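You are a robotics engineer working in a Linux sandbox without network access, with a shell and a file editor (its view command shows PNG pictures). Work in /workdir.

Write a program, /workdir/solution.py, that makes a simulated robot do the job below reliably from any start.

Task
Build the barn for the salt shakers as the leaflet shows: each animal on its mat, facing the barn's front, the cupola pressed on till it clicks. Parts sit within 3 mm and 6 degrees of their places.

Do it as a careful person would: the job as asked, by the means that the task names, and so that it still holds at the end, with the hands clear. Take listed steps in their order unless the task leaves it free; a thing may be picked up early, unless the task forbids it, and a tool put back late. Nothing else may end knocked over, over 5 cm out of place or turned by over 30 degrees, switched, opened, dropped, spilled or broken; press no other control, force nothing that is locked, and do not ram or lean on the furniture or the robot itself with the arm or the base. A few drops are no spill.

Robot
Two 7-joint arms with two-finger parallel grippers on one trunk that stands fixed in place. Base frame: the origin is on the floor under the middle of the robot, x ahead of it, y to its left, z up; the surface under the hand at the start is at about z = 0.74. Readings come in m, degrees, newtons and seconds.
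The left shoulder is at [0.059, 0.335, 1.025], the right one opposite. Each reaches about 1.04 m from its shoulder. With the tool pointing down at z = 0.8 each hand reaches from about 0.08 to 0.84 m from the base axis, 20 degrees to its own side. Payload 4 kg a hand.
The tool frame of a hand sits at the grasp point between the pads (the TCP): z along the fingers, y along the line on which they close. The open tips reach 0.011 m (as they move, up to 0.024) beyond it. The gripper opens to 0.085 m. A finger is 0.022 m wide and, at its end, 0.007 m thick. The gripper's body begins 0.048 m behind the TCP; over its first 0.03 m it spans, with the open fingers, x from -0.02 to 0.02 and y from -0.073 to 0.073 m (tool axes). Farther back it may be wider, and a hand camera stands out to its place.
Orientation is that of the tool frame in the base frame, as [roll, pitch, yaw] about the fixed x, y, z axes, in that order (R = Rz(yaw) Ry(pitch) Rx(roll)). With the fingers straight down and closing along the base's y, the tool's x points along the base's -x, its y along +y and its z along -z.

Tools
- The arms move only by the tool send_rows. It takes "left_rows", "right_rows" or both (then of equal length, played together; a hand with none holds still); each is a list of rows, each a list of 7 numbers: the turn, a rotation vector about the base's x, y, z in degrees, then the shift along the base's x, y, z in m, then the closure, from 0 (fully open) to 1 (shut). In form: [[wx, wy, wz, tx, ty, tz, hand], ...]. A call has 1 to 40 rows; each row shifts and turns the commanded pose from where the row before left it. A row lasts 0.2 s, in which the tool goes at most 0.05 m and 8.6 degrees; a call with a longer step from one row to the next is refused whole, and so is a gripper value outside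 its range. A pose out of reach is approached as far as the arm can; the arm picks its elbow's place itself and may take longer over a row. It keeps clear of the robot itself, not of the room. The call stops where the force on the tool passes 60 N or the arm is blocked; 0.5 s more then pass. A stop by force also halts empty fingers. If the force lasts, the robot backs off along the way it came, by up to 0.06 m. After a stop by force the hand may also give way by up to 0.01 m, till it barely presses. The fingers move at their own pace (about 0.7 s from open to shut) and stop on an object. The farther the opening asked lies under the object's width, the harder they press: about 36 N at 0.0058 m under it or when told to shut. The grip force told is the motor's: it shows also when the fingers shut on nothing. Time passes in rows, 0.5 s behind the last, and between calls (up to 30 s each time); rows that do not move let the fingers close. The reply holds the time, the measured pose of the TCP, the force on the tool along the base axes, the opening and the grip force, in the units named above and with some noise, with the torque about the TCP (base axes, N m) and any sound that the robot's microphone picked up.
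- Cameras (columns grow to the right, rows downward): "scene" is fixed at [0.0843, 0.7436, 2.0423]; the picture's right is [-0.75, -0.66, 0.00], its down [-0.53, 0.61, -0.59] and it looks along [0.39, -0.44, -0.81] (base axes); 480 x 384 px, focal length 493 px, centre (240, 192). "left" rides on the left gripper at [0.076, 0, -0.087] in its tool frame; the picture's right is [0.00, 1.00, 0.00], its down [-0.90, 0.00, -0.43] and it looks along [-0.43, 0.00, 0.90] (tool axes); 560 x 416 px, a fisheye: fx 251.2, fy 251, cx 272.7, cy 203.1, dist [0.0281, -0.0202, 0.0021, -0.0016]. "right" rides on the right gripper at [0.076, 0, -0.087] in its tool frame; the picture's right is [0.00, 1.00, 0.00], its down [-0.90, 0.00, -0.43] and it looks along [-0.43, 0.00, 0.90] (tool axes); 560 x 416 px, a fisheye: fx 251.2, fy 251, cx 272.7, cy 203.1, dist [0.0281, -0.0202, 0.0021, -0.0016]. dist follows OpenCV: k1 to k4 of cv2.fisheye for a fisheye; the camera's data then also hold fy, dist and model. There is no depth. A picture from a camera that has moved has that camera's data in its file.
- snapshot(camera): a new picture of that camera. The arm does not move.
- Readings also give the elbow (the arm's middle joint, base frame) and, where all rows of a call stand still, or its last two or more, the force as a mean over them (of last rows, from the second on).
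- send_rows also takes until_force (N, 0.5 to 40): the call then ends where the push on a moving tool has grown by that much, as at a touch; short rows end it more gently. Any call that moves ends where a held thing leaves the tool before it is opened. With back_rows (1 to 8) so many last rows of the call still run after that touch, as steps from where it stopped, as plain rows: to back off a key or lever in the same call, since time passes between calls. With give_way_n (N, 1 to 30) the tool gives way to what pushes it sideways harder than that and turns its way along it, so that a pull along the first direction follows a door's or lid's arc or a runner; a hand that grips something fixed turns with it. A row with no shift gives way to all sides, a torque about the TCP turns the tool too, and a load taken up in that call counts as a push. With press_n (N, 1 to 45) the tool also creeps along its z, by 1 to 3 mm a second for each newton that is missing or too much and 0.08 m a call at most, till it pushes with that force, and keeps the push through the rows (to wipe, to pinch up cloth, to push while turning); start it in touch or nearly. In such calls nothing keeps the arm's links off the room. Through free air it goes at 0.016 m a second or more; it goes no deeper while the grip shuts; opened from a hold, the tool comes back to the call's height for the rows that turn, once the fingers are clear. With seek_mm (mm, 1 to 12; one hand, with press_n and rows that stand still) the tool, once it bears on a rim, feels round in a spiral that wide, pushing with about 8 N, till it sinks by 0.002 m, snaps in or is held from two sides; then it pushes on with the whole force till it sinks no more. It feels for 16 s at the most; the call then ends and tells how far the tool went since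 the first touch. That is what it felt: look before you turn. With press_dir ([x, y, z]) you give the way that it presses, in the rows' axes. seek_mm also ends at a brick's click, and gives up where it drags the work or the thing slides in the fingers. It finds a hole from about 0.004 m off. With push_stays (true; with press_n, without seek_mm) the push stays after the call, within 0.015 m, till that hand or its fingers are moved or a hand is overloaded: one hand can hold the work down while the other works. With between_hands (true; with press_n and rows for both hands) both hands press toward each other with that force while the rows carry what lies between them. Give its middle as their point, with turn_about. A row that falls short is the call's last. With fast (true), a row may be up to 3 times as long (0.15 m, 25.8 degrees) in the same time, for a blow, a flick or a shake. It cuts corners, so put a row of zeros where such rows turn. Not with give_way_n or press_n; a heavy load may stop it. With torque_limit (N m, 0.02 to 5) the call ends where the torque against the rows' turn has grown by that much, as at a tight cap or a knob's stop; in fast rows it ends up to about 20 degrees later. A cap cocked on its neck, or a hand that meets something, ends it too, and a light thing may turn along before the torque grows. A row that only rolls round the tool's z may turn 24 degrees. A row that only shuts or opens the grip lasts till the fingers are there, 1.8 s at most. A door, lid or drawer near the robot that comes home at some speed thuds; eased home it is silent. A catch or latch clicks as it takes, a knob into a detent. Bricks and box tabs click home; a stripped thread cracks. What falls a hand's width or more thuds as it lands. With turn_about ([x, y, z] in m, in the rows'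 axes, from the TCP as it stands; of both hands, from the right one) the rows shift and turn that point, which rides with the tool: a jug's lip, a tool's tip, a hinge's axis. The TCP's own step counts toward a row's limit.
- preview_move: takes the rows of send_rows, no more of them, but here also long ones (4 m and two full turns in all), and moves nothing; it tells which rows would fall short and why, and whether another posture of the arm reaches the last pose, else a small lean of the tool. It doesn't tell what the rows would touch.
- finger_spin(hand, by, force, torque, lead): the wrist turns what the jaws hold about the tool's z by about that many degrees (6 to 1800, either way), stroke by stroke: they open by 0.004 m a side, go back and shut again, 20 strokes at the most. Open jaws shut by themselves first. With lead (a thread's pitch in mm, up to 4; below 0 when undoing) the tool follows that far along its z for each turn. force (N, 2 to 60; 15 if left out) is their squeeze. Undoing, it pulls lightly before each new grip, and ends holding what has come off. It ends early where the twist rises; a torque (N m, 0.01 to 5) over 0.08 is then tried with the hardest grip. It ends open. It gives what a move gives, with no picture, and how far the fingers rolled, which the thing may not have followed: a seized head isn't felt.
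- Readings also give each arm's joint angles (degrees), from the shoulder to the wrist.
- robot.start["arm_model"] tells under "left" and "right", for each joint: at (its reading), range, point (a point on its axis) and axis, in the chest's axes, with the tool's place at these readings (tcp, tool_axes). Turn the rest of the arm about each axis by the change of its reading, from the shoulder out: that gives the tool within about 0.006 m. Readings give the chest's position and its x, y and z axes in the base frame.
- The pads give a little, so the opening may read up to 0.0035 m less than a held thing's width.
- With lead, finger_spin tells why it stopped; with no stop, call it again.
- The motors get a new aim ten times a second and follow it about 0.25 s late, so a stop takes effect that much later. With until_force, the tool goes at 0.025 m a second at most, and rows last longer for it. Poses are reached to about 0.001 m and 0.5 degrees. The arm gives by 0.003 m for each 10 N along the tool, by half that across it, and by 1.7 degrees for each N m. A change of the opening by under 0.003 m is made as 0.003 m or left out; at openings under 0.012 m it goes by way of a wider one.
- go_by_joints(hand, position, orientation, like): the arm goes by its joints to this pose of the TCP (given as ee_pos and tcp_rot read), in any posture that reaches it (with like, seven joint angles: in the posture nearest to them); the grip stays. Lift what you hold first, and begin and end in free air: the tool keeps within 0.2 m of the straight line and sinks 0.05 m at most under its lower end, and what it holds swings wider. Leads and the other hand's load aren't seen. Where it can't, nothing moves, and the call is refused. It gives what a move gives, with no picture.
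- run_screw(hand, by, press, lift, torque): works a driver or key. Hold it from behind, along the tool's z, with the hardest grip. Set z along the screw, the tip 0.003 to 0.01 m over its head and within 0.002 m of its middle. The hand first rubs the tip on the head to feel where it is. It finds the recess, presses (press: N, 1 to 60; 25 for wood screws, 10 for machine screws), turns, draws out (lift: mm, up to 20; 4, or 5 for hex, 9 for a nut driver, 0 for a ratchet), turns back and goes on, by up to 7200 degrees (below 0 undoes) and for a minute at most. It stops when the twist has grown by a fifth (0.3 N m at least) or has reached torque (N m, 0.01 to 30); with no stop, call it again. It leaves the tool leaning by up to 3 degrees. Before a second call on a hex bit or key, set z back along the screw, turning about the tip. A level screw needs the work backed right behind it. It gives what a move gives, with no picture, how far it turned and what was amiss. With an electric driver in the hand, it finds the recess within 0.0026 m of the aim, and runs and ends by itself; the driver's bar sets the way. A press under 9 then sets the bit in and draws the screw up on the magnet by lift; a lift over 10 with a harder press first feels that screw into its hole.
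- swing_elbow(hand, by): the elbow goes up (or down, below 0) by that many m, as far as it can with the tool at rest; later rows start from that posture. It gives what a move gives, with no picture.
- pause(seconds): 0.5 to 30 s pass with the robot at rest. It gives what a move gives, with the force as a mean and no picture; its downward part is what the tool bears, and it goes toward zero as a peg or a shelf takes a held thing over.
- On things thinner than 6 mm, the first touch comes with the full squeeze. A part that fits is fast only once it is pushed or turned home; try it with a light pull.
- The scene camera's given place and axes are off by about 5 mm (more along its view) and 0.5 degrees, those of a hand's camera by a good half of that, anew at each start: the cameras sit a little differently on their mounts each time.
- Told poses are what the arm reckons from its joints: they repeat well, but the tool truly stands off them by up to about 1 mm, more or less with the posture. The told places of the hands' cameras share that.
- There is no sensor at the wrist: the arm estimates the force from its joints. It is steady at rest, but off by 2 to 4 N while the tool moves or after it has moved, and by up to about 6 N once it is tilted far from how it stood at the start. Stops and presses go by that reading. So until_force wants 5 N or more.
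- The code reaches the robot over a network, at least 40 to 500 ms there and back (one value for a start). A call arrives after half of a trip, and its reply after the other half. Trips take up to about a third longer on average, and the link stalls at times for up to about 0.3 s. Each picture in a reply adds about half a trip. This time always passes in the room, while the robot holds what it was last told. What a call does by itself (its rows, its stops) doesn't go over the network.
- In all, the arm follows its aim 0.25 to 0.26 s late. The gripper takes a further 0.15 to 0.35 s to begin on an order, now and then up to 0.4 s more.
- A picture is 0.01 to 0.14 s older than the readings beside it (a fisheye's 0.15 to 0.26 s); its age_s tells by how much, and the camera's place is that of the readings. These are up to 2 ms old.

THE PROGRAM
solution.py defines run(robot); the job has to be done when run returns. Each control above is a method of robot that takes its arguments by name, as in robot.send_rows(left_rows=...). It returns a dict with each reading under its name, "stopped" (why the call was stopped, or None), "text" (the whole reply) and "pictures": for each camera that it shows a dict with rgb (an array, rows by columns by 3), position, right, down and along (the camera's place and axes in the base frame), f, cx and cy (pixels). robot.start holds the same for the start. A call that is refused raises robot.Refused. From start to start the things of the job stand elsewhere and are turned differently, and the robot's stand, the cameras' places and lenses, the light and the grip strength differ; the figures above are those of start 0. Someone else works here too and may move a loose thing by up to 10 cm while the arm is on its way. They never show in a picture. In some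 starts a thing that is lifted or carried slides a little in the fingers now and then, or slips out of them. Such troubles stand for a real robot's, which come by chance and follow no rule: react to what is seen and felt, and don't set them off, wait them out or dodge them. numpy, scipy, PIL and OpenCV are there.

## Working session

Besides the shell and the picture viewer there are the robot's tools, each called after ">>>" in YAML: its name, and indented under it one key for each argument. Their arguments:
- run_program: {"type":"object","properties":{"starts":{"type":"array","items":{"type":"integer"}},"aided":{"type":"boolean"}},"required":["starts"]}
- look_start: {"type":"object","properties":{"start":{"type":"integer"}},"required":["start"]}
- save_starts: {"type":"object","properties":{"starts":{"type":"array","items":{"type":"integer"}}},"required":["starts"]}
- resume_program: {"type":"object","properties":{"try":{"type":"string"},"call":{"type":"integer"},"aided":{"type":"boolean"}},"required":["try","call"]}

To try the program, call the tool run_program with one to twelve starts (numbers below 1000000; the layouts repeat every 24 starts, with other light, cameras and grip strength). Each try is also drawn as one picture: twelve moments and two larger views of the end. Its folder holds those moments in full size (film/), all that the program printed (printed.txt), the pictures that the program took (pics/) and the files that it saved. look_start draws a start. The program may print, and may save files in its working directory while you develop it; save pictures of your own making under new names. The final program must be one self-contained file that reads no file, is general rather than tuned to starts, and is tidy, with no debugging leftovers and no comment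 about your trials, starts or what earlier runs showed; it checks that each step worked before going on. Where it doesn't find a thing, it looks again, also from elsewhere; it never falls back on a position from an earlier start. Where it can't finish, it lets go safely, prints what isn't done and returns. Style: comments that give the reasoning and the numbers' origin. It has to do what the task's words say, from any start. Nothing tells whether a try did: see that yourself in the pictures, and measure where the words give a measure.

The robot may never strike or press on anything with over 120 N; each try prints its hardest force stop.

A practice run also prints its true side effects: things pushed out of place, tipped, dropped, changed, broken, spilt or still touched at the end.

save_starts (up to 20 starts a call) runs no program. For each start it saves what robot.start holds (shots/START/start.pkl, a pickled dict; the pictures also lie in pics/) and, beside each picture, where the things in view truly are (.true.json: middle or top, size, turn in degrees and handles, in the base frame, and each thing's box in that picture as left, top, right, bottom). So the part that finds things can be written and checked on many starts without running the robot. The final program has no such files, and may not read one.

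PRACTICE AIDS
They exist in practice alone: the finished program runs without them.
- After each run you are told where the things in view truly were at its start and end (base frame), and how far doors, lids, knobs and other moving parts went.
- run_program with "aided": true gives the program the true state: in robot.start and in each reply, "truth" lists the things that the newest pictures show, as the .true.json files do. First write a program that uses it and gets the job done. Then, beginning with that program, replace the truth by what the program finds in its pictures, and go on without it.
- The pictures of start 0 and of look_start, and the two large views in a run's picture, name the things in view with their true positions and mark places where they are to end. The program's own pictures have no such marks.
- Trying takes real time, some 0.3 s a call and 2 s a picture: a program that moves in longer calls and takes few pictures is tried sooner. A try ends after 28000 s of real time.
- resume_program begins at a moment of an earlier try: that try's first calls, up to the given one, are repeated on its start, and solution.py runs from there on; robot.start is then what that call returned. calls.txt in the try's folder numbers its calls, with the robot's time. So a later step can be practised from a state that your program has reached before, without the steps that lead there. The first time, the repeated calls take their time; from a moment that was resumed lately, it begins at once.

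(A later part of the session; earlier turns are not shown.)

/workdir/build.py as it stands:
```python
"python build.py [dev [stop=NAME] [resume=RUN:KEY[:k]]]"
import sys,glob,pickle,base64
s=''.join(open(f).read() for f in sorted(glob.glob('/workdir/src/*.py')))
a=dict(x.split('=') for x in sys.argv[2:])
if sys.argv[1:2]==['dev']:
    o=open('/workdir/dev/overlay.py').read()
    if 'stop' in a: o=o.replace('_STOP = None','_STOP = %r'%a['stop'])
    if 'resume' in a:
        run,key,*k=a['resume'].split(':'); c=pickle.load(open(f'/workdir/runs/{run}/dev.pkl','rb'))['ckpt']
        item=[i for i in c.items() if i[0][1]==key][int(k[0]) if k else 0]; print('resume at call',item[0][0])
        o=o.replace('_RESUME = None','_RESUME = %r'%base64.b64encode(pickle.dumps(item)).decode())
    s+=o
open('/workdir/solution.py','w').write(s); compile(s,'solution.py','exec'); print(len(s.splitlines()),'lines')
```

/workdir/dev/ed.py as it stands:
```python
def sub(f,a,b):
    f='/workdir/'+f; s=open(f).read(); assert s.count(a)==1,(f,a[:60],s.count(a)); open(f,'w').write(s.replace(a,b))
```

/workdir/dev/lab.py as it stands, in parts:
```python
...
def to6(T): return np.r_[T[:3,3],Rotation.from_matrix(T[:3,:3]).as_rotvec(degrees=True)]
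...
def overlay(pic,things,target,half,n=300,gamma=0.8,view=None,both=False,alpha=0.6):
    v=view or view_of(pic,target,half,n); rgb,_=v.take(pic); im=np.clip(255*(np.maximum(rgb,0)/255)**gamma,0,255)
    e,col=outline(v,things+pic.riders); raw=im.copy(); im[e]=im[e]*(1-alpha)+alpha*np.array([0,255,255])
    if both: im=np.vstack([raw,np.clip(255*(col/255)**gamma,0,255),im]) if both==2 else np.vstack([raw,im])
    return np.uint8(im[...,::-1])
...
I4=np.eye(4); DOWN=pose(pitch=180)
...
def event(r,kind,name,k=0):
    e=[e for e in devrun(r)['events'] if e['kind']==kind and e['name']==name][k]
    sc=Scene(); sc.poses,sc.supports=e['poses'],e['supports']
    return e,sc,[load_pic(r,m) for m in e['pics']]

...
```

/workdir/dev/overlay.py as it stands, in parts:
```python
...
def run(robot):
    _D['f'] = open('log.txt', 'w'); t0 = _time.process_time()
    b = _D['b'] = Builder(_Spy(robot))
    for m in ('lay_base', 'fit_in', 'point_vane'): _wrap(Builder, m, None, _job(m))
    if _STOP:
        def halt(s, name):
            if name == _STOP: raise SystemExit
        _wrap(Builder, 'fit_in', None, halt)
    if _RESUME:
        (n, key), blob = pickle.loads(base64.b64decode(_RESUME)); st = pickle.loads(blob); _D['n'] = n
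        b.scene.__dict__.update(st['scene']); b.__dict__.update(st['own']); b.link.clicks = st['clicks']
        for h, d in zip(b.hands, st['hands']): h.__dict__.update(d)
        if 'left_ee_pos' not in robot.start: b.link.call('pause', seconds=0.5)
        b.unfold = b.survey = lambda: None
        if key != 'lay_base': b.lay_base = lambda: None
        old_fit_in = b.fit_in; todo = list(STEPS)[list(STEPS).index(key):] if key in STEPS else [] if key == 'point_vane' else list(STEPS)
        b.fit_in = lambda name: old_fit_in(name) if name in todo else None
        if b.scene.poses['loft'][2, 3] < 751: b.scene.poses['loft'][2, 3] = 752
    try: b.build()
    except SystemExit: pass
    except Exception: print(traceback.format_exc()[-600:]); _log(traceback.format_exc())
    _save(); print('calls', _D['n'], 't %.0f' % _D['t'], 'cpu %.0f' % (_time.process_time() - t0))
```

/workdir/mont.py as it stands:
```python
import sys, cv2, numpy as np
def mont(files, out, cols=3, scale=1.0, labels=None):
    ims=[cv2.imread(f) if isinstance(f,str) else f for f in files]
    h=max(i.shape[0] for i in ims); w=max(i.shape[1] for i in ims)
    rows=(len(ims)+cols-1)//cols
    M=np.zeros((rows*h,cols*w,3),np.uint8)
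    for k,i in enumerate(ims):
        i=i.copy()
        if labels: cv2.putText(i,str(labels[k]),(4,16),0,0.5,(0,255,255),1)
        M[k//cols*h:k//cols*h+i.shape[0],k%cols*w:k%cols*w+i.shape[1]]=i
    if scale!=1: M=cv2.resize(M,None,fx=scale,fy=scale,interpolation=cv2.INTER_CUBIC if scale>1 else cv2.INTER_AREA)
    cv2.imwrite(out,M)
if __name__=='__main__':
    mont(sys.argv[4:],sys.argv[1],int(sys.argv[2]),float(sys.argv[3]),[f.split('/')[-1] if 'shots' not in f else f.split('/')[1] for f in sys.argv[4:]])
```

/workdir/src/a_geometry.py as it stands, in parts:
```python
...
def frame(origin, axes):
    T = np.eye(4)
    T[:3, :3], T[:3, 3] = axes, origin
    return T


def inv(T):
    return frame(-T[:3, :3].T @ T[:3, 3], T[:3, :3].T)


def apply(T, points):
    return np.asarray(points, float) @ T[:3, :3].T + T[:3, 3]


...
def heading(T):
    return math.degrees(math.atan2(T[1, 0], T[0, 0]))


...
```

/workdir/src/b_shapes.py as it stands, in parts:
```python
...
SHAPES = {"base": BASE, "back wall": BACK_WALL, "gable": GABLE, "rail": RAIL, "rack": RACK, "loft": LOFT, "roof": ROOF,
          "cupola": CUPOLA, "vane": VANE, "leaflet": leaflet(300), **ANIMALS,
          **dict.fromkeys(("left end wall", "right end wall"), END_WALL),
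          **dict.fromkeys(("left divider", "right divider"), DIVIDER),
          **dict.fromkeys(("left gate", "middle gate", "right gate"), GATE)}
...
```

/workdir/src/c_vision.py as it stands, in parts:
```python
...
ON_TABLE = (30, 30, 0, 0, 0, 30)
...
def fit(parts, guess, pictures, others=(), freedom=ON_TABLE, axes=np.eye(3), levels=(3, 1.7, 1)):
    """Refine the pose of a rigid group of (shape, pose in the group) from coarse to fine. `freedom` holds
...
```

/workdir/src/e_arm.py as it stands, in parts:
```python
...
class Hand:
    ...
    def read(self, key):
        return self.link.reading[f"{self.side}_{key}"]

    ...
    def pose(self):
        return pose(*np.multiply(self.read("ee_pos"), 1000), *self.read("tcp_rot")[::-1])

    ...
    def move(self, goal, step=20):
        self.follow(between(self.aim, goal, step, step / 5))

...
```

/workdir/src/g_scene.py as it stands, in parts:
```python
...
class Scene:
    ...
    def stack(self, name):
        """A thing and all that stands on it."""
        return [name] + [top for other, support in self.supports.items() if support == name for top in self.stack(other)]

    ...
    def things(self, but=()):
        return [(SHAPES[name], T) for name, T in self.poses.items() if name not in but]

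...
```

>>> resume_program:
  try: "011_start15"
  call: 258
  aided: true

```text
start 15: the program ran to its end; ended at 972 s after 105 calls; force stops 0; side effects: none; picture: runs/013_start15/film.png
truly, at the start (base frame, m): barn base middle [0.56, -0.045, 0.75], turned -84.0 degrees; back wall middle [0.662, 0.27, 0.796], turned -96.0 degrees; end wall middle [0.568, 0.335, 0.8], turned -96.0 degrees; end wall middle [0.557, 0.225, 0.8], turned -96.0 degrees; stall divider middle [0.519, 0.34, 0.776], turned -96.0 degrees; stall divider middle [0.507, 0.231, 0.776], turned -96.0 degrees; stall gate middle [0.473, 0.388, 0.765], turned -96.0 degrees; stall gate middle [0.463, 0.291, 0.765], turned -96.0 degrees; stall gate middle [0.453, 0.193, 0.765], turned -96.0 degrees; barn gable middle [0.612, 0.275, 0.805], turned -96.0 degrees; loft rail middle [0.413, 0.296, 0.762], turned -96.0 degrees; loft floor middle [0.49, -0.392, 0.76], turned 87.0 degrees; barn roof middle [0.707, -0.353, 0.819], turned 77.0 degrees; weather vane middle [0.712, -0.127, 0.745], turned -17.0 degrees; farm cow shaker middle [0.38, -0.107, 0.77], turned 61.0 degrees; farm pig shaker middle [0.445, 0.085, 0.759], turned 6.0 degrees
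truly, at the end (base frame, m): barn base middle [0.56, -0.045, 0.75], turned -84.0 degrees; back wall middle [0.606, -0.041, 0.8], turned -84.0 degrees; end wall middle [0.552, 0.079, 0.804], turned 6.0 degrees; end wall middle [0.578, -0.169, 0.804], turned 6.0 degrees; stall divider middle [0.56, -0.003, 0.78], turned -174.0 degrees; stall divider middle [0.57, -0.086, 0.78], turned -173.0 degrees; stall gate middle [0.513, 0.034, 0.769], turned -84.0 degrees; stall gate middle [0.521, -0.049, 0.769], turned -84.0 degrees; stall gate middle [0.53, -0.131, 0.769], turned -84.0 degrees; barn gable middle [0.603, -0.041, 0.911], turned -83.0 degrees; loft rail middle [0.413, 0.296, 0.762], turned -96.0 degrees; loft floor middle [0.565, -0.044, 0.87], turned 96.0 degrees; barn roof middle [0.707, -0.353, 0.819], turned 77.0 degrees; farm cow shaker middle [0.551, 0.037, 0.79], turned -84.0 degrees; farm pig shaker middle [0.561, -0.046, 0.779], turned -84.0 degrees; farm rabbit shaker middle [0.572, -0.129, 0.796], turned -81.0 degrees
Setback with the owl: the owl is not quite in its place.
Setback with the owl: no grasp takes the owl to its place.
Setback with the owl: no grasp takes the owl to its place.
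Setback with the owl: no grasp takes the owl to its place.
Not done: the owl, the rail, the roof, the cupola, the vane, the vane's turn
calls 363 t 972 cpu 34
```

```bash
cd /workdir; grep -v "   \. " runs/013_start15/log.txt | cut -c1-150; grep -A32 "===== owl" runs/013_start15/log.txt | grep "   \. " | cut -c1-150 | head -22
cat > t.py <<'E'
exec(open('dev/lab.py').read())
ims=[]
r='013_start15'
for nm in ('hen','owl'):
  row=[]
  for k in (0,-1):
    e,sc,P=event(r,'measure',nm,k)
    th=sc.things()+[(SHAPES[nm],e['T'])]
    for p in P: row.append(overlay(p,th,apply(e['T'],(0,0,35)),65,320,alpha=.5,gamma=.6))
  ims.append(np.hstack(row))
cv2.imwrite('v/a.png',np.vstack(ims))
E
python t.py
```

```text
 258    0.0 ===== loft
 262  704.4 refit loft True p0.87 moved [ 0.4 -0.3  0.  -0.1] at [ 490.4 -392.1  752.    86.7]
 262  704.4 GRIP loft right tip [0. 0. 8.] w 10 lean 0 open 30 margin 8.0
 271  723.2 refit base True p0.86 moved [-0.3  0.8  0.   0.4] at [560.1 -44.9 760.  -83.8]
 271  723.2 measure loft views [271, 270] p0.89 shift [-0.4  1.  -0.2  0.  -0.1  0. ] rel [  0.6  -2.2  15.9   0.6   0.1 179.8]
 273  728.2 lower True above -0.6
 278  736.5 refit base True p0.89 moved [0.3 0.5 0.  0.3] at [560.6 -45.1 760.  -83.6]
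 278  736.5 measure loft views [277, 276] p0.90 shift [-0.1 -0.7 -0.3  0.1 -0.2 -0. ] rel [ -0.2  -0.4  -0.8   0.5   0.2 179.5]
 278  736.5 ===== gable
 281  746.7 refit rack True p0.67 moved [-0.  -0.3  0.  -0.1] at [537.2 283.2 756.  -96.3]
 281  746.7 GRIP gable left tip [ 2.1  0.  82.3] w 6 lean 15 open 26 margin 8.0
 290  769.3 refit base True p0.74 moved [ 0.4 -0.7  0.  -0.2] at [560.  -45.6 760.  -83.8]
 290  769.3 measure gable views [290, 289] p0.91 shift [ 0.2 -0.2  0.  -0.4  0.2 -0.1] rel [-0.9  0.6 15.8 -0.7  0.2  0.2]
 292  774.2 lower True above 0.1
 297  784.8 refit base True p0.73 moved [0.  0.1 0.  0.1] at [560.  -45.6 760.  -83.7]
 297  784.8 measure gable views [296, 295] p0.85 shift [-0.  -0.5 -0.3  0.2  0.  -0.1] rel [ 0.2 -0.5 -0.2 -0.1  0.1 -0. ]
 297  784.8 ===== hen
 300  794.0 refit hen True p0.82 moved [ 0.1 -0.2  0.  -0.8] at [ 375.7 -242.3  740.   -91.3]
 300  794.0 refit owl True p0.69 moved [-0.6  0.   0.   0.3] at [ 371.6 -168.8  740.   -86.2]
 300  794.0 GRIP hen right tip [ -0.  -12.8  47.6] w 15.8 lean 0 open 36 margin 8.0
 311  825.4 refit base True p0.81 moved [-0.4  0.8  0.   0.3] at [560.8 -45.1 760.  -83.5]
 311  825.4 measure hen views [311, 310] p0.58 shift [-0.7 -0.5 -0.7 -0.5  0.  -0.8] rel [-1.1 -1.5 15.7 -0.5  0.3 -1.2]
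 313  830.5 lower True above -0.4
 320  846.9 refit base True p0.81 moved [0. 0. 0. 0.] at [560.9 -45.1 760.  -83.5]
 320  846.9 measure hen views [317, 316] p0.64 shift [ 0.  -0.3  0.1  0.7 -0.5  0.8] rel [-0.7 -0.5 -0.3  0.5 -0.3  0.7]
 320  846.9 ===== owl
 322  851.1 refit owl True p0.55 moved [-0.1  1.   0.   2.9] at [ 372.7 -168.6  740.   -83.3]
 322  851.1 GRIP owl right tip [-0. -0. 47.] w 34.7 lean 0 open 55 margin 8.0
 331  876.4 refit base True p0.72 moved [-0.2  0.9  0.  -0. ] at [561.7 -44.8 760.  -83.5]
 331  876.4 measure owl views [331, 330] p0.68 shift [ 0.3 -0.6 -0.1  0.9 -0.4 -1.1] rel [ 0.4 -0.9 16.   1.1 -0.3 -0.9]
 333  881.9 lower True above 0.2
 338  891.7 refit base True p0.64 moved [0.2 1.3 0.  0.2] at [563.  -44.9 760.  -83.4]
 338  891.7 measure owl views [337, 336] p0.68 shift [ 0.2 -0.9 -0.8  0.5 -0.3  1.5] rel [ 0.4 -2.1 -0.6  0.6 -0.3  1.5]
 338  891.7 !! fit_in the owl is not quite in its place
 338  891.7 ===== owl
 340  894.1 refit base False p0.41 moved [0.  0.  0.  0.2] at [563.  -44.9 760.  -83.4]
 344  906.0 search base p0.47 [563.6 -44.2 760.  -83.4]
 362  951.2 search base p0.58 [563.6 -44.9 760.  -83.3]
 362  951.2 !! take no grasp takes the owl to its place
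 362  951.2 !! fit_in no grasp takes the owl to its place
 362  951.2 ===== owl
 362  951.2 !! take no grasp takes the owl to its place
 362  951.2 !! fit_in no grasp takes the owl to its place
 362  951.2 ===== owl
 362  951.2 !! take no grasp takes the owl to its place
 362  951.2 !! fit_in no grasp takes the owl to its place
 321  851.1    . r 12  [ 371.3 -169.2  879.7] F [-0.3 -0.2 -0.7] w55.2 q [  6  22 -27 118  14  43 -38] 
 323  853.0    . r 5  [ 372.7 -168.6  879.7] F [1.5 0.4 1.5] w55.2 q [  6  22 -27 118  14  43 -36] 
 324  856.7    . r 15 {'until_force': 7} [ 372.5 -168.4  810.2] F [-0.8  0.3 -0.2] w55.2 q [ 11  30 -21 122  21  30 -42] 
 325  858.6    . r 1  [ 372.6 -168.3  810.5] F [-0.2  0.5  0.3] w34.4 q [ 11  30 -21 122  21  30 -42] 
 326  860.1    . r 4  [ 371.9 -168.7  826.4] F [-0.5  0.2 -0.6] w34.4 q [ 10  28 -23 122  19  33 -40] 
 327  866.2    . r 27  [ 569.9  -84.3 1051.3] F [ 0.7 -0.2 -1.6] w34.4 q [ 14  39 -26  54  16  90 -28] 
 328  871.2    . r 22 {'until_force': 7} [570.  -83.6 948.3] F [ 0.7 -0.4 -0.4] w34.4 q [ 12  42 -26  68  18  74 -31] 
 329  876.4    . l 21  [420.3  10.2 951.7] F [-2.4  0.2  0.3] w85.1 q [ 65  15  11 124  66  22  12] 
 332  879.4    . r 6  [572.6 -83.5 946.5] F [-0.4 -0.8 -0.9] w34.4 q [ 12  43 -27  66  18  75 -30] 
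 333  881.9    . r 9 {'until_force': 8} [572.2 -83.3 932.7] F [-0.4  0.5 -1.6] w34.4 q [ 12  43 -26  68  18  73 -30] 
 334  883.3    . r 1  [572.3 -83.2 932.7] F [ 0.1  0.5 -1.9] w55.2 q [ 12  43 -26  68  18  73 -30] 
 335  886.1    . r 11  [ 573.3  -84.2 1002.1] F [ 0.1  0.2 -0.3] w55.2 q [ 13  41 -26  59  16  84 -28] 
 338  891.7    . l 21  [ 369.7  489.3 1109.5] F [-0.8  0.6 -1.1] w85.1 q [ 1  5 31 91 -2 86 61] 
 339  894.1    . r 5  [ 568.5  -83.2 1001.6] F [1.4 0.3 0.3] w55.2 q [ 14  39 -26  62  17  82 -29] 
 341  901.4    . r 28  [ 441.8 -142.3  890.4] F [ 1.  -0.6  0.3] w85.1 q [  6  30 -48 118  62  51  56] 
 343  906.0    . r 14  [381.    0.4 835.6] F [-0.9  0.3 -0.8] w85.1 q [ 51  54 -29  86  53  85  -3] 
 345  916.6    . r 20  [ 370.  -490.6 1111. ] F [ 0.6 -0.3  0. ] w85.1 q [-28   5  -1  89   0  86  58] 
 346  921.4    . l 21  [ 499.2  360.7 1040.5] F [-0.3  2.1 -1.4] w85.1 q [  1  18   8  85  -3  76 172] 
 348  925.1    . l 14  [ 659.2  330.5 1120. ] F [-1.9 -1.4 -0.3] w85.1 q [  4  47  22  22 -17 113  95] 
 350  929.1    . l 16  [ 518.9  120.6 1040.1] F [ 1.1  1.5 -1.1] w85.1 q [ 26  27   2  72  -1  81 156] 
 352  934.5    . l 23  [ 368.4  490.6 1110.7] F [ 0.  -0.8 -2.4] w85.1 q [ 5  4 36 91 -3 86 61] 
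 353  936.0    . l 4  [ 370.   490.7 1109. ] F [-0.8 -0.2 -1.6] w85.1 q [ 5  5 36 91 -3 86 61] 
```

View /workdir/v/a.png

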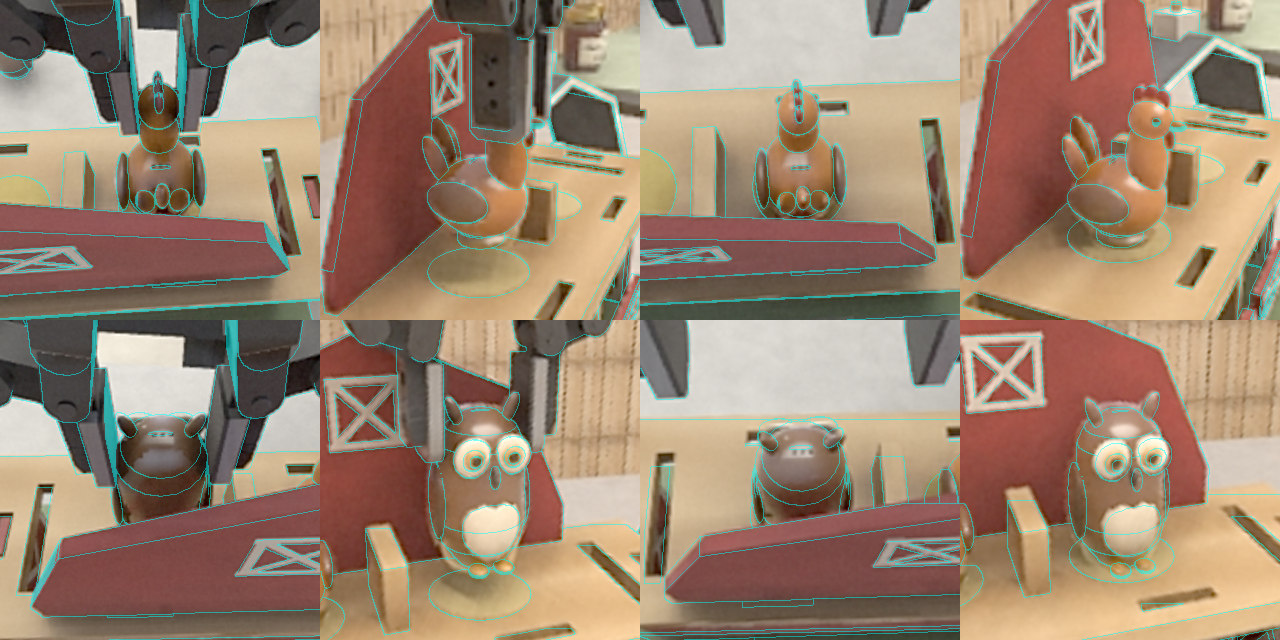

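```bash
cd /workdir; cat > t.py <<'E'
exec(open('dev/lab.py').read())
r='013_start15'
e,sc,P=event(r,'search','base',1)
B=sc.poses['base']
for k in sc.stack('base'): print('%-15s'%k,to6(inv(B)@sc.poses[k]))
sc.move('base',pose(560,-45,760,-83.8))
ims=[overlay(p,sc.things(),apply(sc.poses['base'],(0,0,90)),190,420,alpha=.6,gamma=.7) for p in P[:1]+P[2:]]
cv2.imwrite('v/a.png',np.vstack([np.hstack(ims[:3]),np.hstack(ims[3:6])]))
for p in P:
    for k in ('base','loft','gable','back wall'):
        f=fit([(SHAPES[k],I4)],sc.poses[k],[p],sc.things([k]),ON_TABLE,levels=(3,1.7,1)); print(p.n,k,(f.pose-sc.poses[k])[:2,3],'%.2f'%f.score,f.count,end=' | ')
    print()
E
python t.py
```

```text
base            [0. 0. 0. 0. 0. 0.]
back wall       [ 0.71 43.19  0.71  0.12 -0.03  0.07]
right end wall  [120.2    4.98   0.56   0.07  -0.    89.98]
left end wall   [-120.19    4.19    0.85   -0.07   -0.     90.25]
cow             [-79.54   3.62   0.21   0.06   0.12  -0.38]
pig             [ 0.41  4.75  0.51  0.57  0.48 -0.59]
rabbit          [80.86  5.67  0.16  0.01  0.63  2.11]
right divider   [ 39.43   4.82   0.47  -0.66   0.37 -89.12]
left divider    [-40.79   4.39   0.51  -0.16   0.4  -90.38]
right gate      [ 79.41 -36.82  -0.49  -0.21   0.21   0.24]
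middle gate     [ -0.43 -37.21  -0.36  -0.44   0.01   0.12]
left gate       [-80.54 -37.    -0.22  -0.12  -0.06   0.4 ]
loft            [ -0.19   3.86 101.17   0.52   0.17 179.49]
gable           [  0.26  39.39 101.79  -0.13   0.11  -0.01]
hen             [-39.16   3.63 101.72   0.49  -0.32   0.72]
owl             [ 38.89   2.26 101.39   0.57  -0.3    1.52]
(347, 'left') base [-5.78  5.85] 0.65 2313 | (347, 'left') loft [-10.57   5.46] 0.31 2235 | (347, 'left') gable [0.67 7.56] 0.72 695 | (347, 'left') back wall [ 1.18 17.76] 0.34 469 | 
(349, 'left') base [5.3  8.37] 0.73 780 | (349, 'left') loft [0. 0.] 0.00 0 | (349, 'left') gable [0. 0.] 0.00 0 | (349, 'left') back wall [0. 0.] 0.00 0 | 
(351, 'left') base [-5.51  5.07] 0.65 2604 | (351, 'left') loft [-2.27  3.03] 0.41 5851 | (351, 'left') gable [2.   0.85] 0.65 2092 | (351, 'left') back wall [0. 0.] 0.00 0 | 
(355, 'right') base [-3.57 -6.42] 0.60 2921 | (355, 'right') loft [-5.76 -5.12] 0.37 3630 | (355, 'right') gable [ 2.76 -3.44] 0.58 1651 | (355, 'right') back wall [  0.11 -14.53] 0.41 385 | 
(358, 'right') base [11.06 -4.93] 0.53 1107 | (358, 'right') loft [ 4.75 -4.56] 0.35 1452 | (358, 'right') gable [  4.26 -11.48] 0.72 1046 | (358, 'right') back wall [ 11.29 -17.83] 0.62 431 | 
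(360, 'right') base [0. 0.] 0.00 0 | (360, 'right') loft [ 5.51 -3.57] 0.24 4108 | (360, 'right') gable [3.34 0.91] 0.78 4842 | (360, 'right') back wall [0. 0.] 0.00 0 | 
(362, 'right') base [-5.74 10.59] 0.70 2650 | (362, 'right') loft [-4.1  -4.74] 0.33 6703 | (362, 'right') gable [2.95 1.62] 0.56 2821 | (362, 'right') back wall [0. 0.] 0.00 0 | 
```

View /workdir/v/a.png

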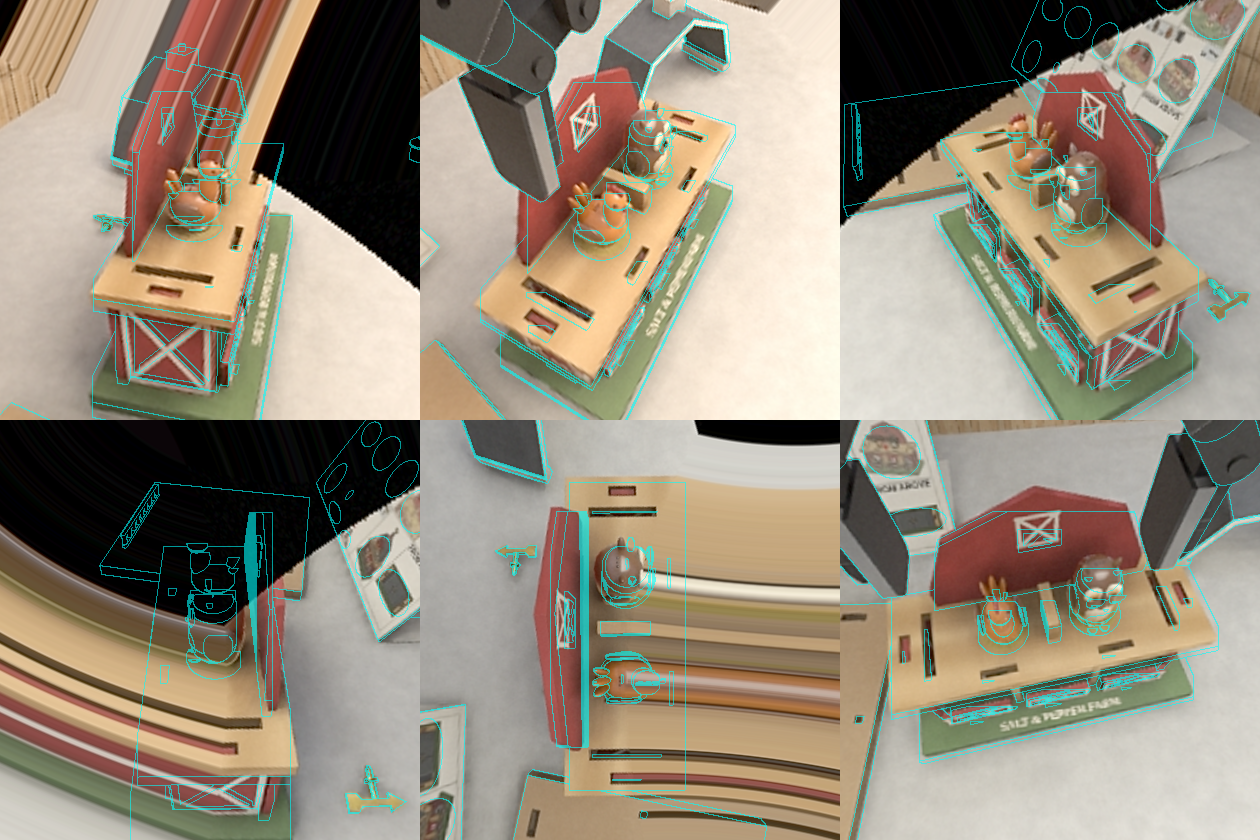

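```bash
cd /workdir; python - <<'E'
exec(open('dev/ed.py').read())
sub('src/a_geometry.py','''    return frame(-T[:3, :3].T @ T[:3, 3], T[:3, :3].T)
''','''    return np.linalg.inv(T)     # transposing would let rounding errors grow from move to move
''')
sub('dev/overlay.py',"        if b.scene.poses['loft'][2, 3] < 751:","""        if abs(np.linalg.det(b.scene.poses['base']) - 1) > 1e-9:
            B = b.scene.poses['base']; print('det', np.linalg.det(B)); N = pose(*B[:3, 3], heading(B))
            for k in b.scene.stack('base'):
                L = inv(B) @ b.scene.poses[k]; u, _, v = np.linalg.svd(L[:3, :3]); b.scene.poses[k] = N @ frame(L[:3, 3], u @ v)
        if b.scene.poses['loft'][2, 3] < 751:""")
E
python build.py dev resume=011_start15:loft
```

```text
resume at call 258
1921 lines
```

>>> resume_program:
  try: "011_start15"
  call: 258
  aided: true

```text
start 15: the program ran to its end; ended at 1054 s after 144 calls; force stops 0; side effects: sb roof is still touched; sb cupola is still touched; picture: runs/014_start15/film.png
truly, at the start (base frame, m): barn base middle [0.56, -0.045, 0.75], turned -84.0 degrees; back wall middle [0.662, 0.27, 0.796], turned -96.0 degrees; end wall middle [0.568, 0.335, 0.8], turned -96.0 degrees; end wall middle [0.557, 0.225, 0.8], turned -96.0 degrees; stall divider middle [0.519, 0.34, 0.776], turned -96.0 degrees; stall divider middle [0.507, 0.231, 0.776], turned -96.0 degrees; stall gate middle [0.473, 0.388, 0.765], turned -96.0 degrees; stall gate middle [0.463, 0.291, 0.765], turned -96.0 degrees; stall gate middle [0.453, 0.193, 0.765], turned -96.0 degrees; barn gable middle [0.612, 0.275, 0.805], turned -96.0 degrees; loft rail middle [0.413, 0.296, 0.762], turned -96.0 degrees; loft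 floor middle [0.49, -0.392, 0.76], turned 87.0 degrees; barn roof middle [0.707, -0.353, 0.819], turned 77.0 degrees; weather vane middle [0.712, -0.127, 0.745], turned -17.0 degrees; farm cow shaker middle [0.38, -0.107, 0.77], turned 61.0 degrees; farm pig shaker middle [0.445, 0.085, 0.759], turned 6.0 degrees
truly, at the end (base frame, m): barn base middle [0.56, -0.045, 0.75], turned -84.0 degrees; end wall middle [0.552, 0.079, 0.804], turned 6.0 degrees; end wall middle [0.578, -0.169, 0.805], turned 6.0 degrees; stall divider middle [0.56, -0.003, 0.78], turned -174.0 degrees; stall gate middle [0.513, 0.034, 0.769], turned -84.0 degrees; stall gate middle [0.521, -0.049, 0.769], turned -84.0 degrees; stall gate middle [0.53, -0.131, 0.769], turned -84.0 degrees; loft rail middle [0.528, -0.05, 0.868], turned -84.0 degrees; loft floor middle [0.566, -0.046, 0.87], turned 96.0 degrees; barn roof middle [0.565, -0.046, 0.931], turned 96.0 degrees; weather vane middle [0.718, -0.129, 0.745], turned 6.0 degrees; farm cow shaker middle [0.551, 0.037, 0.79], turned -84.0 degrees; cupola middle [0.565, -0.046, 1.019], turned -58.0 degrees; parts holder middle [0.538, 0.283, 0.748], turned -96.0 degrees
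det 0.9999922731007627
Setback with the cupola: the right hand stays 29 mm and 1 degrees off its aim.
^^^^^^^^^^^^^^^^^^^^^
  File "solution.py", line 1014, in follow
    raise Setback(f"the {self.side} hand stays {off:.0f} mm and {turned:.0f} degrees off its aim")
<run_path>.Setback: the right hand stays 29 mm and 1 degrees off its aim

During handling of the above exception, another exception occurred:

Traceback (most recent call last):
  File "solution.py", line 1918, in run
    try: b.build()
         ~~~~~~~^^
  File "solution.py", line 1813, in build
    self.recover()
    ~~~~~~~~~~~~^^
  File "solution.py", line 1801, in recover
    raise RuntimeError("holding")
RuntimeError: holding

calls 402 t 1054 cpu 20
```

```bash
cd /workdir; grep -v "   \. " runs/014_start15/log.txt | cut -c1-150 | grep -v refit | head -36; grep -A32 "===== cupola" runs/014_start15/log.txt | grep "   \. " | cut -c1-330
```

```text
 258    0.0 ===== loft
 262  704.4 GRIP loft right tip [0. 0. 8.] w 10 lean 0 open 30 margin 8.0
 271  723.2 measure loft views [271, 270] p0.89 shift [ 0.   0.8 -0.2 -0.  -0.3  0.1] rel [  0.4  -2.   16.1   0.6  -0.2 179.8]
 273  728.4 lower True above -0.3
 278  737.1 measure loft views [277, 276] p0.90 shift [-0.  -0.4 -0.5  0.1 -0.1 -0.1] rel [  0.1   0.   -0.9   0.4   0.1 179.6]
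 278  737.1 ===== gable
 281  746.2 GRIP gable left tip [ 2.1  0.  82.3] w 6 lean 15 open 26 margin 8.0
 290  768.8 measure gable views [290, 289] p0.89 shift [ 0.4 -0.2 -0.6 -0.3  0.2 -0.1] rel [-0.5  1.3 14.7 -0.3  0.2  0.2]
 293  775.2 lower True above -0.5
 298  785.5 measure gable views [297, 296] p0.86 shift [ 0.1 -0.2  0.2 -0.4  0.  -0. ] rel [-0.2 -0.2 -0.3 -0.3  0.1 -0.3]
 298  785.5 ===== hen
 302  795.7 GRIP hen right tip [ -0.  -12.8  47.6] w 15.8 lean 0 open 36 margin 8.0
 312  825.1 measure hen views [312, 311] p0.57 shift [-0.4 -0.9 -1.4 -0.2 -0.2 -0.6] rel [-0.5 -1.1 15.   0.2  0.  -0.9]
 314  830.3 lower True above -0.1
 319  843.1 measure hen views [318, 317] p0.65 shift [ 0.3 -0.9 -0.1  0.4 -0.2 -0.4] rel [ 0.2 -1.2 -0.2  0.6 -0.2 -0.3]
 319  843.1 ===== owl
 321  847.6 GRIP owl right tip [-0. -0. 47.] w 34.7 lean 0 open 55 margin 8.0
 331  874.5 measure owl views [331, 330] p0.70 shift [ 0.4 -0.4 -0.4  0.1 -0.1  0.3] rel [ 0.9 -1.2 16.3  0.2  0.3  0.1]
 333  879.5 lower True above 0.2
 338  889.7 measure owl views [337, 336] p0.70 shift [ 0.  -0.  -0.8 -0.3 -0.4 -0. ] rel [ 0.  -0.6 -0.7 -0.1 -0.1  0.1]
 338  889.7 ===== rail
 342  899.5 GRIP rail left tip [-16.   0.   9.] w 6 lean 0 open 26 margin 8.0
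 352  925.1 measure rail views [352, 351] p0.76 shift [ 0.3  1.3 -1.   4.2  0.2 -0.2] rel [ 0.8  1.9 14.4  4.4  0.4  0. ]
 355  929.3 measure rail views [355, 354] p0.76 shift [ 0.   0.5 -0.1  0.9 -0.2 -0. ] rel [ 0.4  0.7 12.9  1.3 -0.2  0. ]
 358  943.8 lower True above -1.3
 363  952.6 measure rail views [362, 361] p0.83 shift [ 0.  -2.1  0.7  0.5 -1.2  0.2] rel [ 0.4  0.4 -0.8 -0.6  0.2 -0.3]
 363  952.6 ===== roof
 366  963.2 GRIP roof right tip [ -0.   -1.8 126.2] w 32 lean 15 open 52 margin 8.0
 376  990.8 measure roof views [376, 375] p0.85 shift [-0.1  0.5 -0.9  0.4  0.2  0.1] rel [  0.7  -1.3  15.6  -0.6   0.9 179.7]
 378  995.9 lower True above -0.6
 383 1004.3 measure roof views [382, 381] p0.89 shift [ 0.6  0.5 -0.8  0.3 -0.1 -0.2] rel [  0.   -0.6  -1.3   0.    0.7 180. ]
 383 1004.3 ===== cupola
 385 1009.4 GRIP cupola right tip [-2.2 -1.3 13.3] w 32 lean 15 open 52 margin 8.0
 396 1034.6 measure cupola views [396, 395] p0.84 shift [ 0.5  0.3 -0.6 -0.7  0.2  1.4] rel [  -0.6   -0.3   15.9    0.7    1.  -158.6]
 401 1050.9 lower False above -12.8
 402 1053.7 !! place the right hand stays 29 mm and 1 degrees off its aim
 384 1009.4    . r 18  [ 366.9 -454.9  844.9] F [ 0.9 -1.6  2.9] w52.5 q [-69  37 -51 117  20  45  99] 
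 386 1011.1    . r 4  [ 367.  -454.9  844.9] F [ 0.9 -1.6  3. ] w52.5 q [-69  37 -51 117  20  45  99] 
 387 1014.8    . r 15 {'until_force': 7} [ 366.4 -437.   776.7] F [ 3.6 -1.   1.5] w52.5 q [-61  44 -42 122  27  32  92] 
 388 1016.0    . r 1  [ 366.4 -437.   776.7] F [ 3.7 -0.8  1.7] w29.6 q [-61  44 -42 122  27  32  92] 
 389 1017.5    . r 4  [ 366.9 -436.6  792.8] F [ 1.1 -1.1  0. ] w29.6 q [-62  42 -44 122  25  35  93] 
 390 1026.1    . r 40  [ 562.4  -43.2 1068. ] F [0.5 0.1 1.3] w29.6 q [ 28  36 -19  56  26  87 -78] 
 391 1027.3    . r 3  [ 562.1  -43.6 1068.2] F [ 1.4 -0.3  0.6] w29.6 q [ 28  35 -19  57  26  87 -78] 
 392 1028.8    . r 4  [ 562.1  -41.6 1067.2] F [-0.2 -0.2 -0.3] w29.6 q [ 29  36 -19  57  26  87 -79] 
 393 1030.2    . r 4 {'until_force': 7} [ 561.3  -42.1 1055.5] F [-0.4  0.8  0.3] w29.6 q [ 28  36 -19  59  26  85 -79] 
 394 1034.6    . l 17  [ 496.7   75.4 1093.1] F [-2.3  2.3 -3.6] w85.1 q [  5  10   4 126 -96  53 132] 
 397 1037.5    . r 6  [ 562.4  -42.4 1052.9] F [ 0.2 -0.2 -0.2] w29.6 q [ 29  36 -18  58  26  86 -80] 
 398 1040.0    . r 9 {'until_force': 8} [ 562.7  -42.2 1039.8] F [-1.3 -1.5  3.7] w29.6 q [ 28  36 -18  60  26  83 -81] 
 399 1043.6    . r 15 {'press_n': 18} [ 563.8  -41.8 1029.5] F [ 1.  -0.4 15.6] w29.1 q [ 28  36 -18  62  26  81 -82] 
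 400 1047.2    . r 15 {'press_n': 28} [ 563.4  -41.4 1026.6] F [-2.1 -1.7 28.2] w29.1 q [ 29  36 -18  63  26  80 -82] heard: snap
 401 1050.9    . r 15 {'press_n': 40} [ 563.2  -41.2 1026.5] F [-2.3 -2.  39.7] w29.1 q [ 29  36 -18  63  26  80 -82] 
 402 1053.7    . r 11  [ 562.3  -43.7 1026.7] F [1.8 0.9 2. ] w29.1 q [ 28  37 -18  62  24  81 -80] 
```

View /workdir/runs/014_start15/film.png

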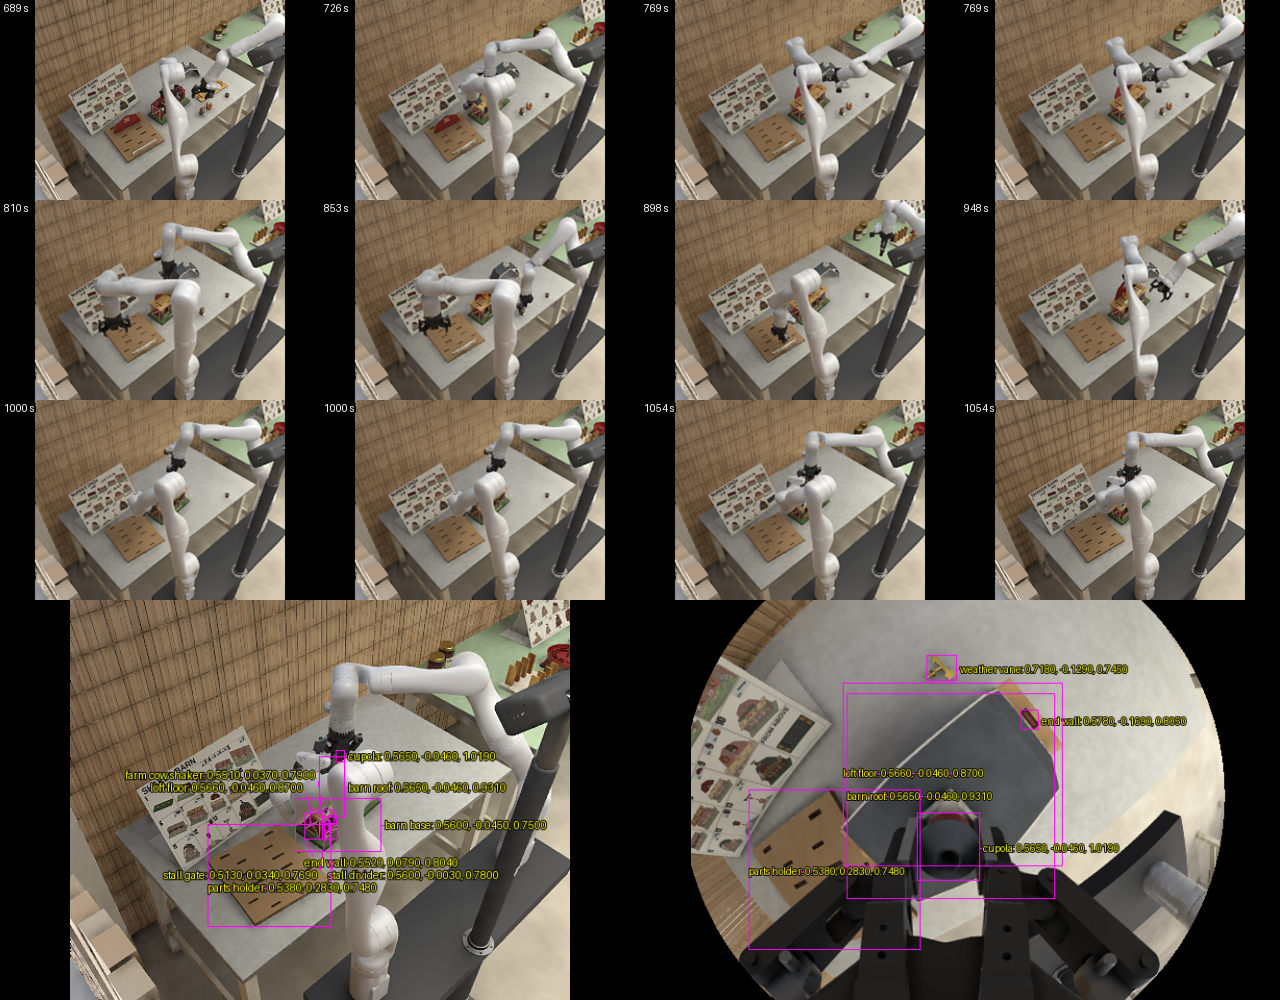

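```bash
cd /workdir; grep -A26 "===== rail" runs/014_start15/log.txt | cut -c1-330 | sed -n '5,27p' | sed 's/q \[[-0-9 ]*\]//'
cat > t.py <<'E'
exec(open('dev/lab.py').read())
ims=[]
r='014_start15'
for nm in ('rail',):
  for k in (0,1,2):
    e,sc,P=event(r,'measure',nm,k)
    th=sc.things()+[(SHAPES[nm],e['T'])]
    ims.append(np.hstack([overlay(p,th,apply(e['T'],(0,0,5)),100,640,alpha=.4,gamma=.9)[170:470] for p in P]))
cv2.imwrite('v/a.png',np.vstack(ims))
E
python t.py
```

```text
 342  899.5 refit rack True p0.91 moved [ 0.7 -0.2  0.   0. ] at [537.1 283.  756.  -96.3]
 342  899.5 GRIP rail left tip [-16.   0.   9.] w 6 lean 0 open 26 margin 8.0
 343  901.4    . l 4  [414.7 312.6 859. ] F [-0.5 -0.1  0.5] w25.6  
 344  905.1    . l 15 {'until_force': 7} [415.  312.3 789.1] F [ 1.   0.8 -1.9] w25.6  
 345  906.5    . l 1  [415.  312.3 789.2] F [ 1.1  0.9 -1.8] w6.1  
 346  907.9    . l 4  [414.9 311.9 805.5] F [-0.5  1.3 -1.7] w6.1  
 347  914.6    . l 30  [ 525.6  -33.1 1005.7] F [ 0.6  0.6 -1.2] w6.1  
 348  919.2    . l 20 {'until_force': 7} [526.1 -33.  910.4] F [-1.1  0.4  0.8] w6.1  
 349  923.6    . r 17  [ 399.9 -120.8  929.6] F [ 3.3 -2.1  2.1] w85.1  
 350  925.1    . r 4  [ 402.1 -121.   926.9] F [ 2.2 -1.8  2.9] w85.1  
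 352  925.1 refit base True p0.78 moved [-0.2 -0.3  0.  -0.2] at [560.1 -44.9 760.  -83.9]
 352  925.1 measure rail views [352, 351] p0.76 shift [ 0.3  1.3 -1.   4.2  0.2 -0.2] rel [ 0.8  1.9 14.4  4.4  0.4  0. ]
 353  929.3    . l 11  [526.7 -32.3 909.1] F [ 1.1  1.1 -0.7] w6.1  
 355  929.3 refit base True p0.78 moved [-0.1 -0.   0.   0. ] at [560.1 -44.8 760.  -83.9]
 355  929.3 measure rail views [355, 354] p0.76 shift [ 0.   0.5 -0.1  0.9 -0.2 -0. ] rel [ 0.4  0.7 12.9  1.3 -0.2  0. ]
 356  932.6    . l 5  [526.5 -32.1 910.1] F [ 0.2  0.4 -1. ] w6.1  
 357  934.7    . l 9 {'until_force': 8} [527.  -32.7 905. ] F [ 0.1  0.6 -0.4] w6.1  stopped in row 7 (left hand): the force on the tool changed by as much as was asked; the commanded pose now lies on the row's line, as far along as the tool got
 358  943.8    . l 15 {'press_n': 12, 'seek_mm': 3} [530.5 -33.  895. ] F [1.1 0.4 0. ] w6.1  the left tool went since the first touch: [0.0038, -0.0001, -0.0099] | stopped in row 15 (left hand): it sank and bears again, or is held from two sides; the commanded pose is now the measured one
 358  943.8 lower True above -1.3
 359  945.1    . l 1  [530.3 -33.  895. ] F [ 0.4 -0.6 -0.6] w12.8  
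 360  947.9    . l 11  [538.2 -33.7 964.4] F [-1.  -2.  -1.8] w12.8  
 363  952.6    . r 17  [ 370.6 -490.  1108.9] F [ 0.6  0.7 -0.2] w85.1  
 363  952.6 refit base True p0.77 moved [0.1 0.3 0.  0.1] at [560.4 -44.8 760.  -83.8]
```

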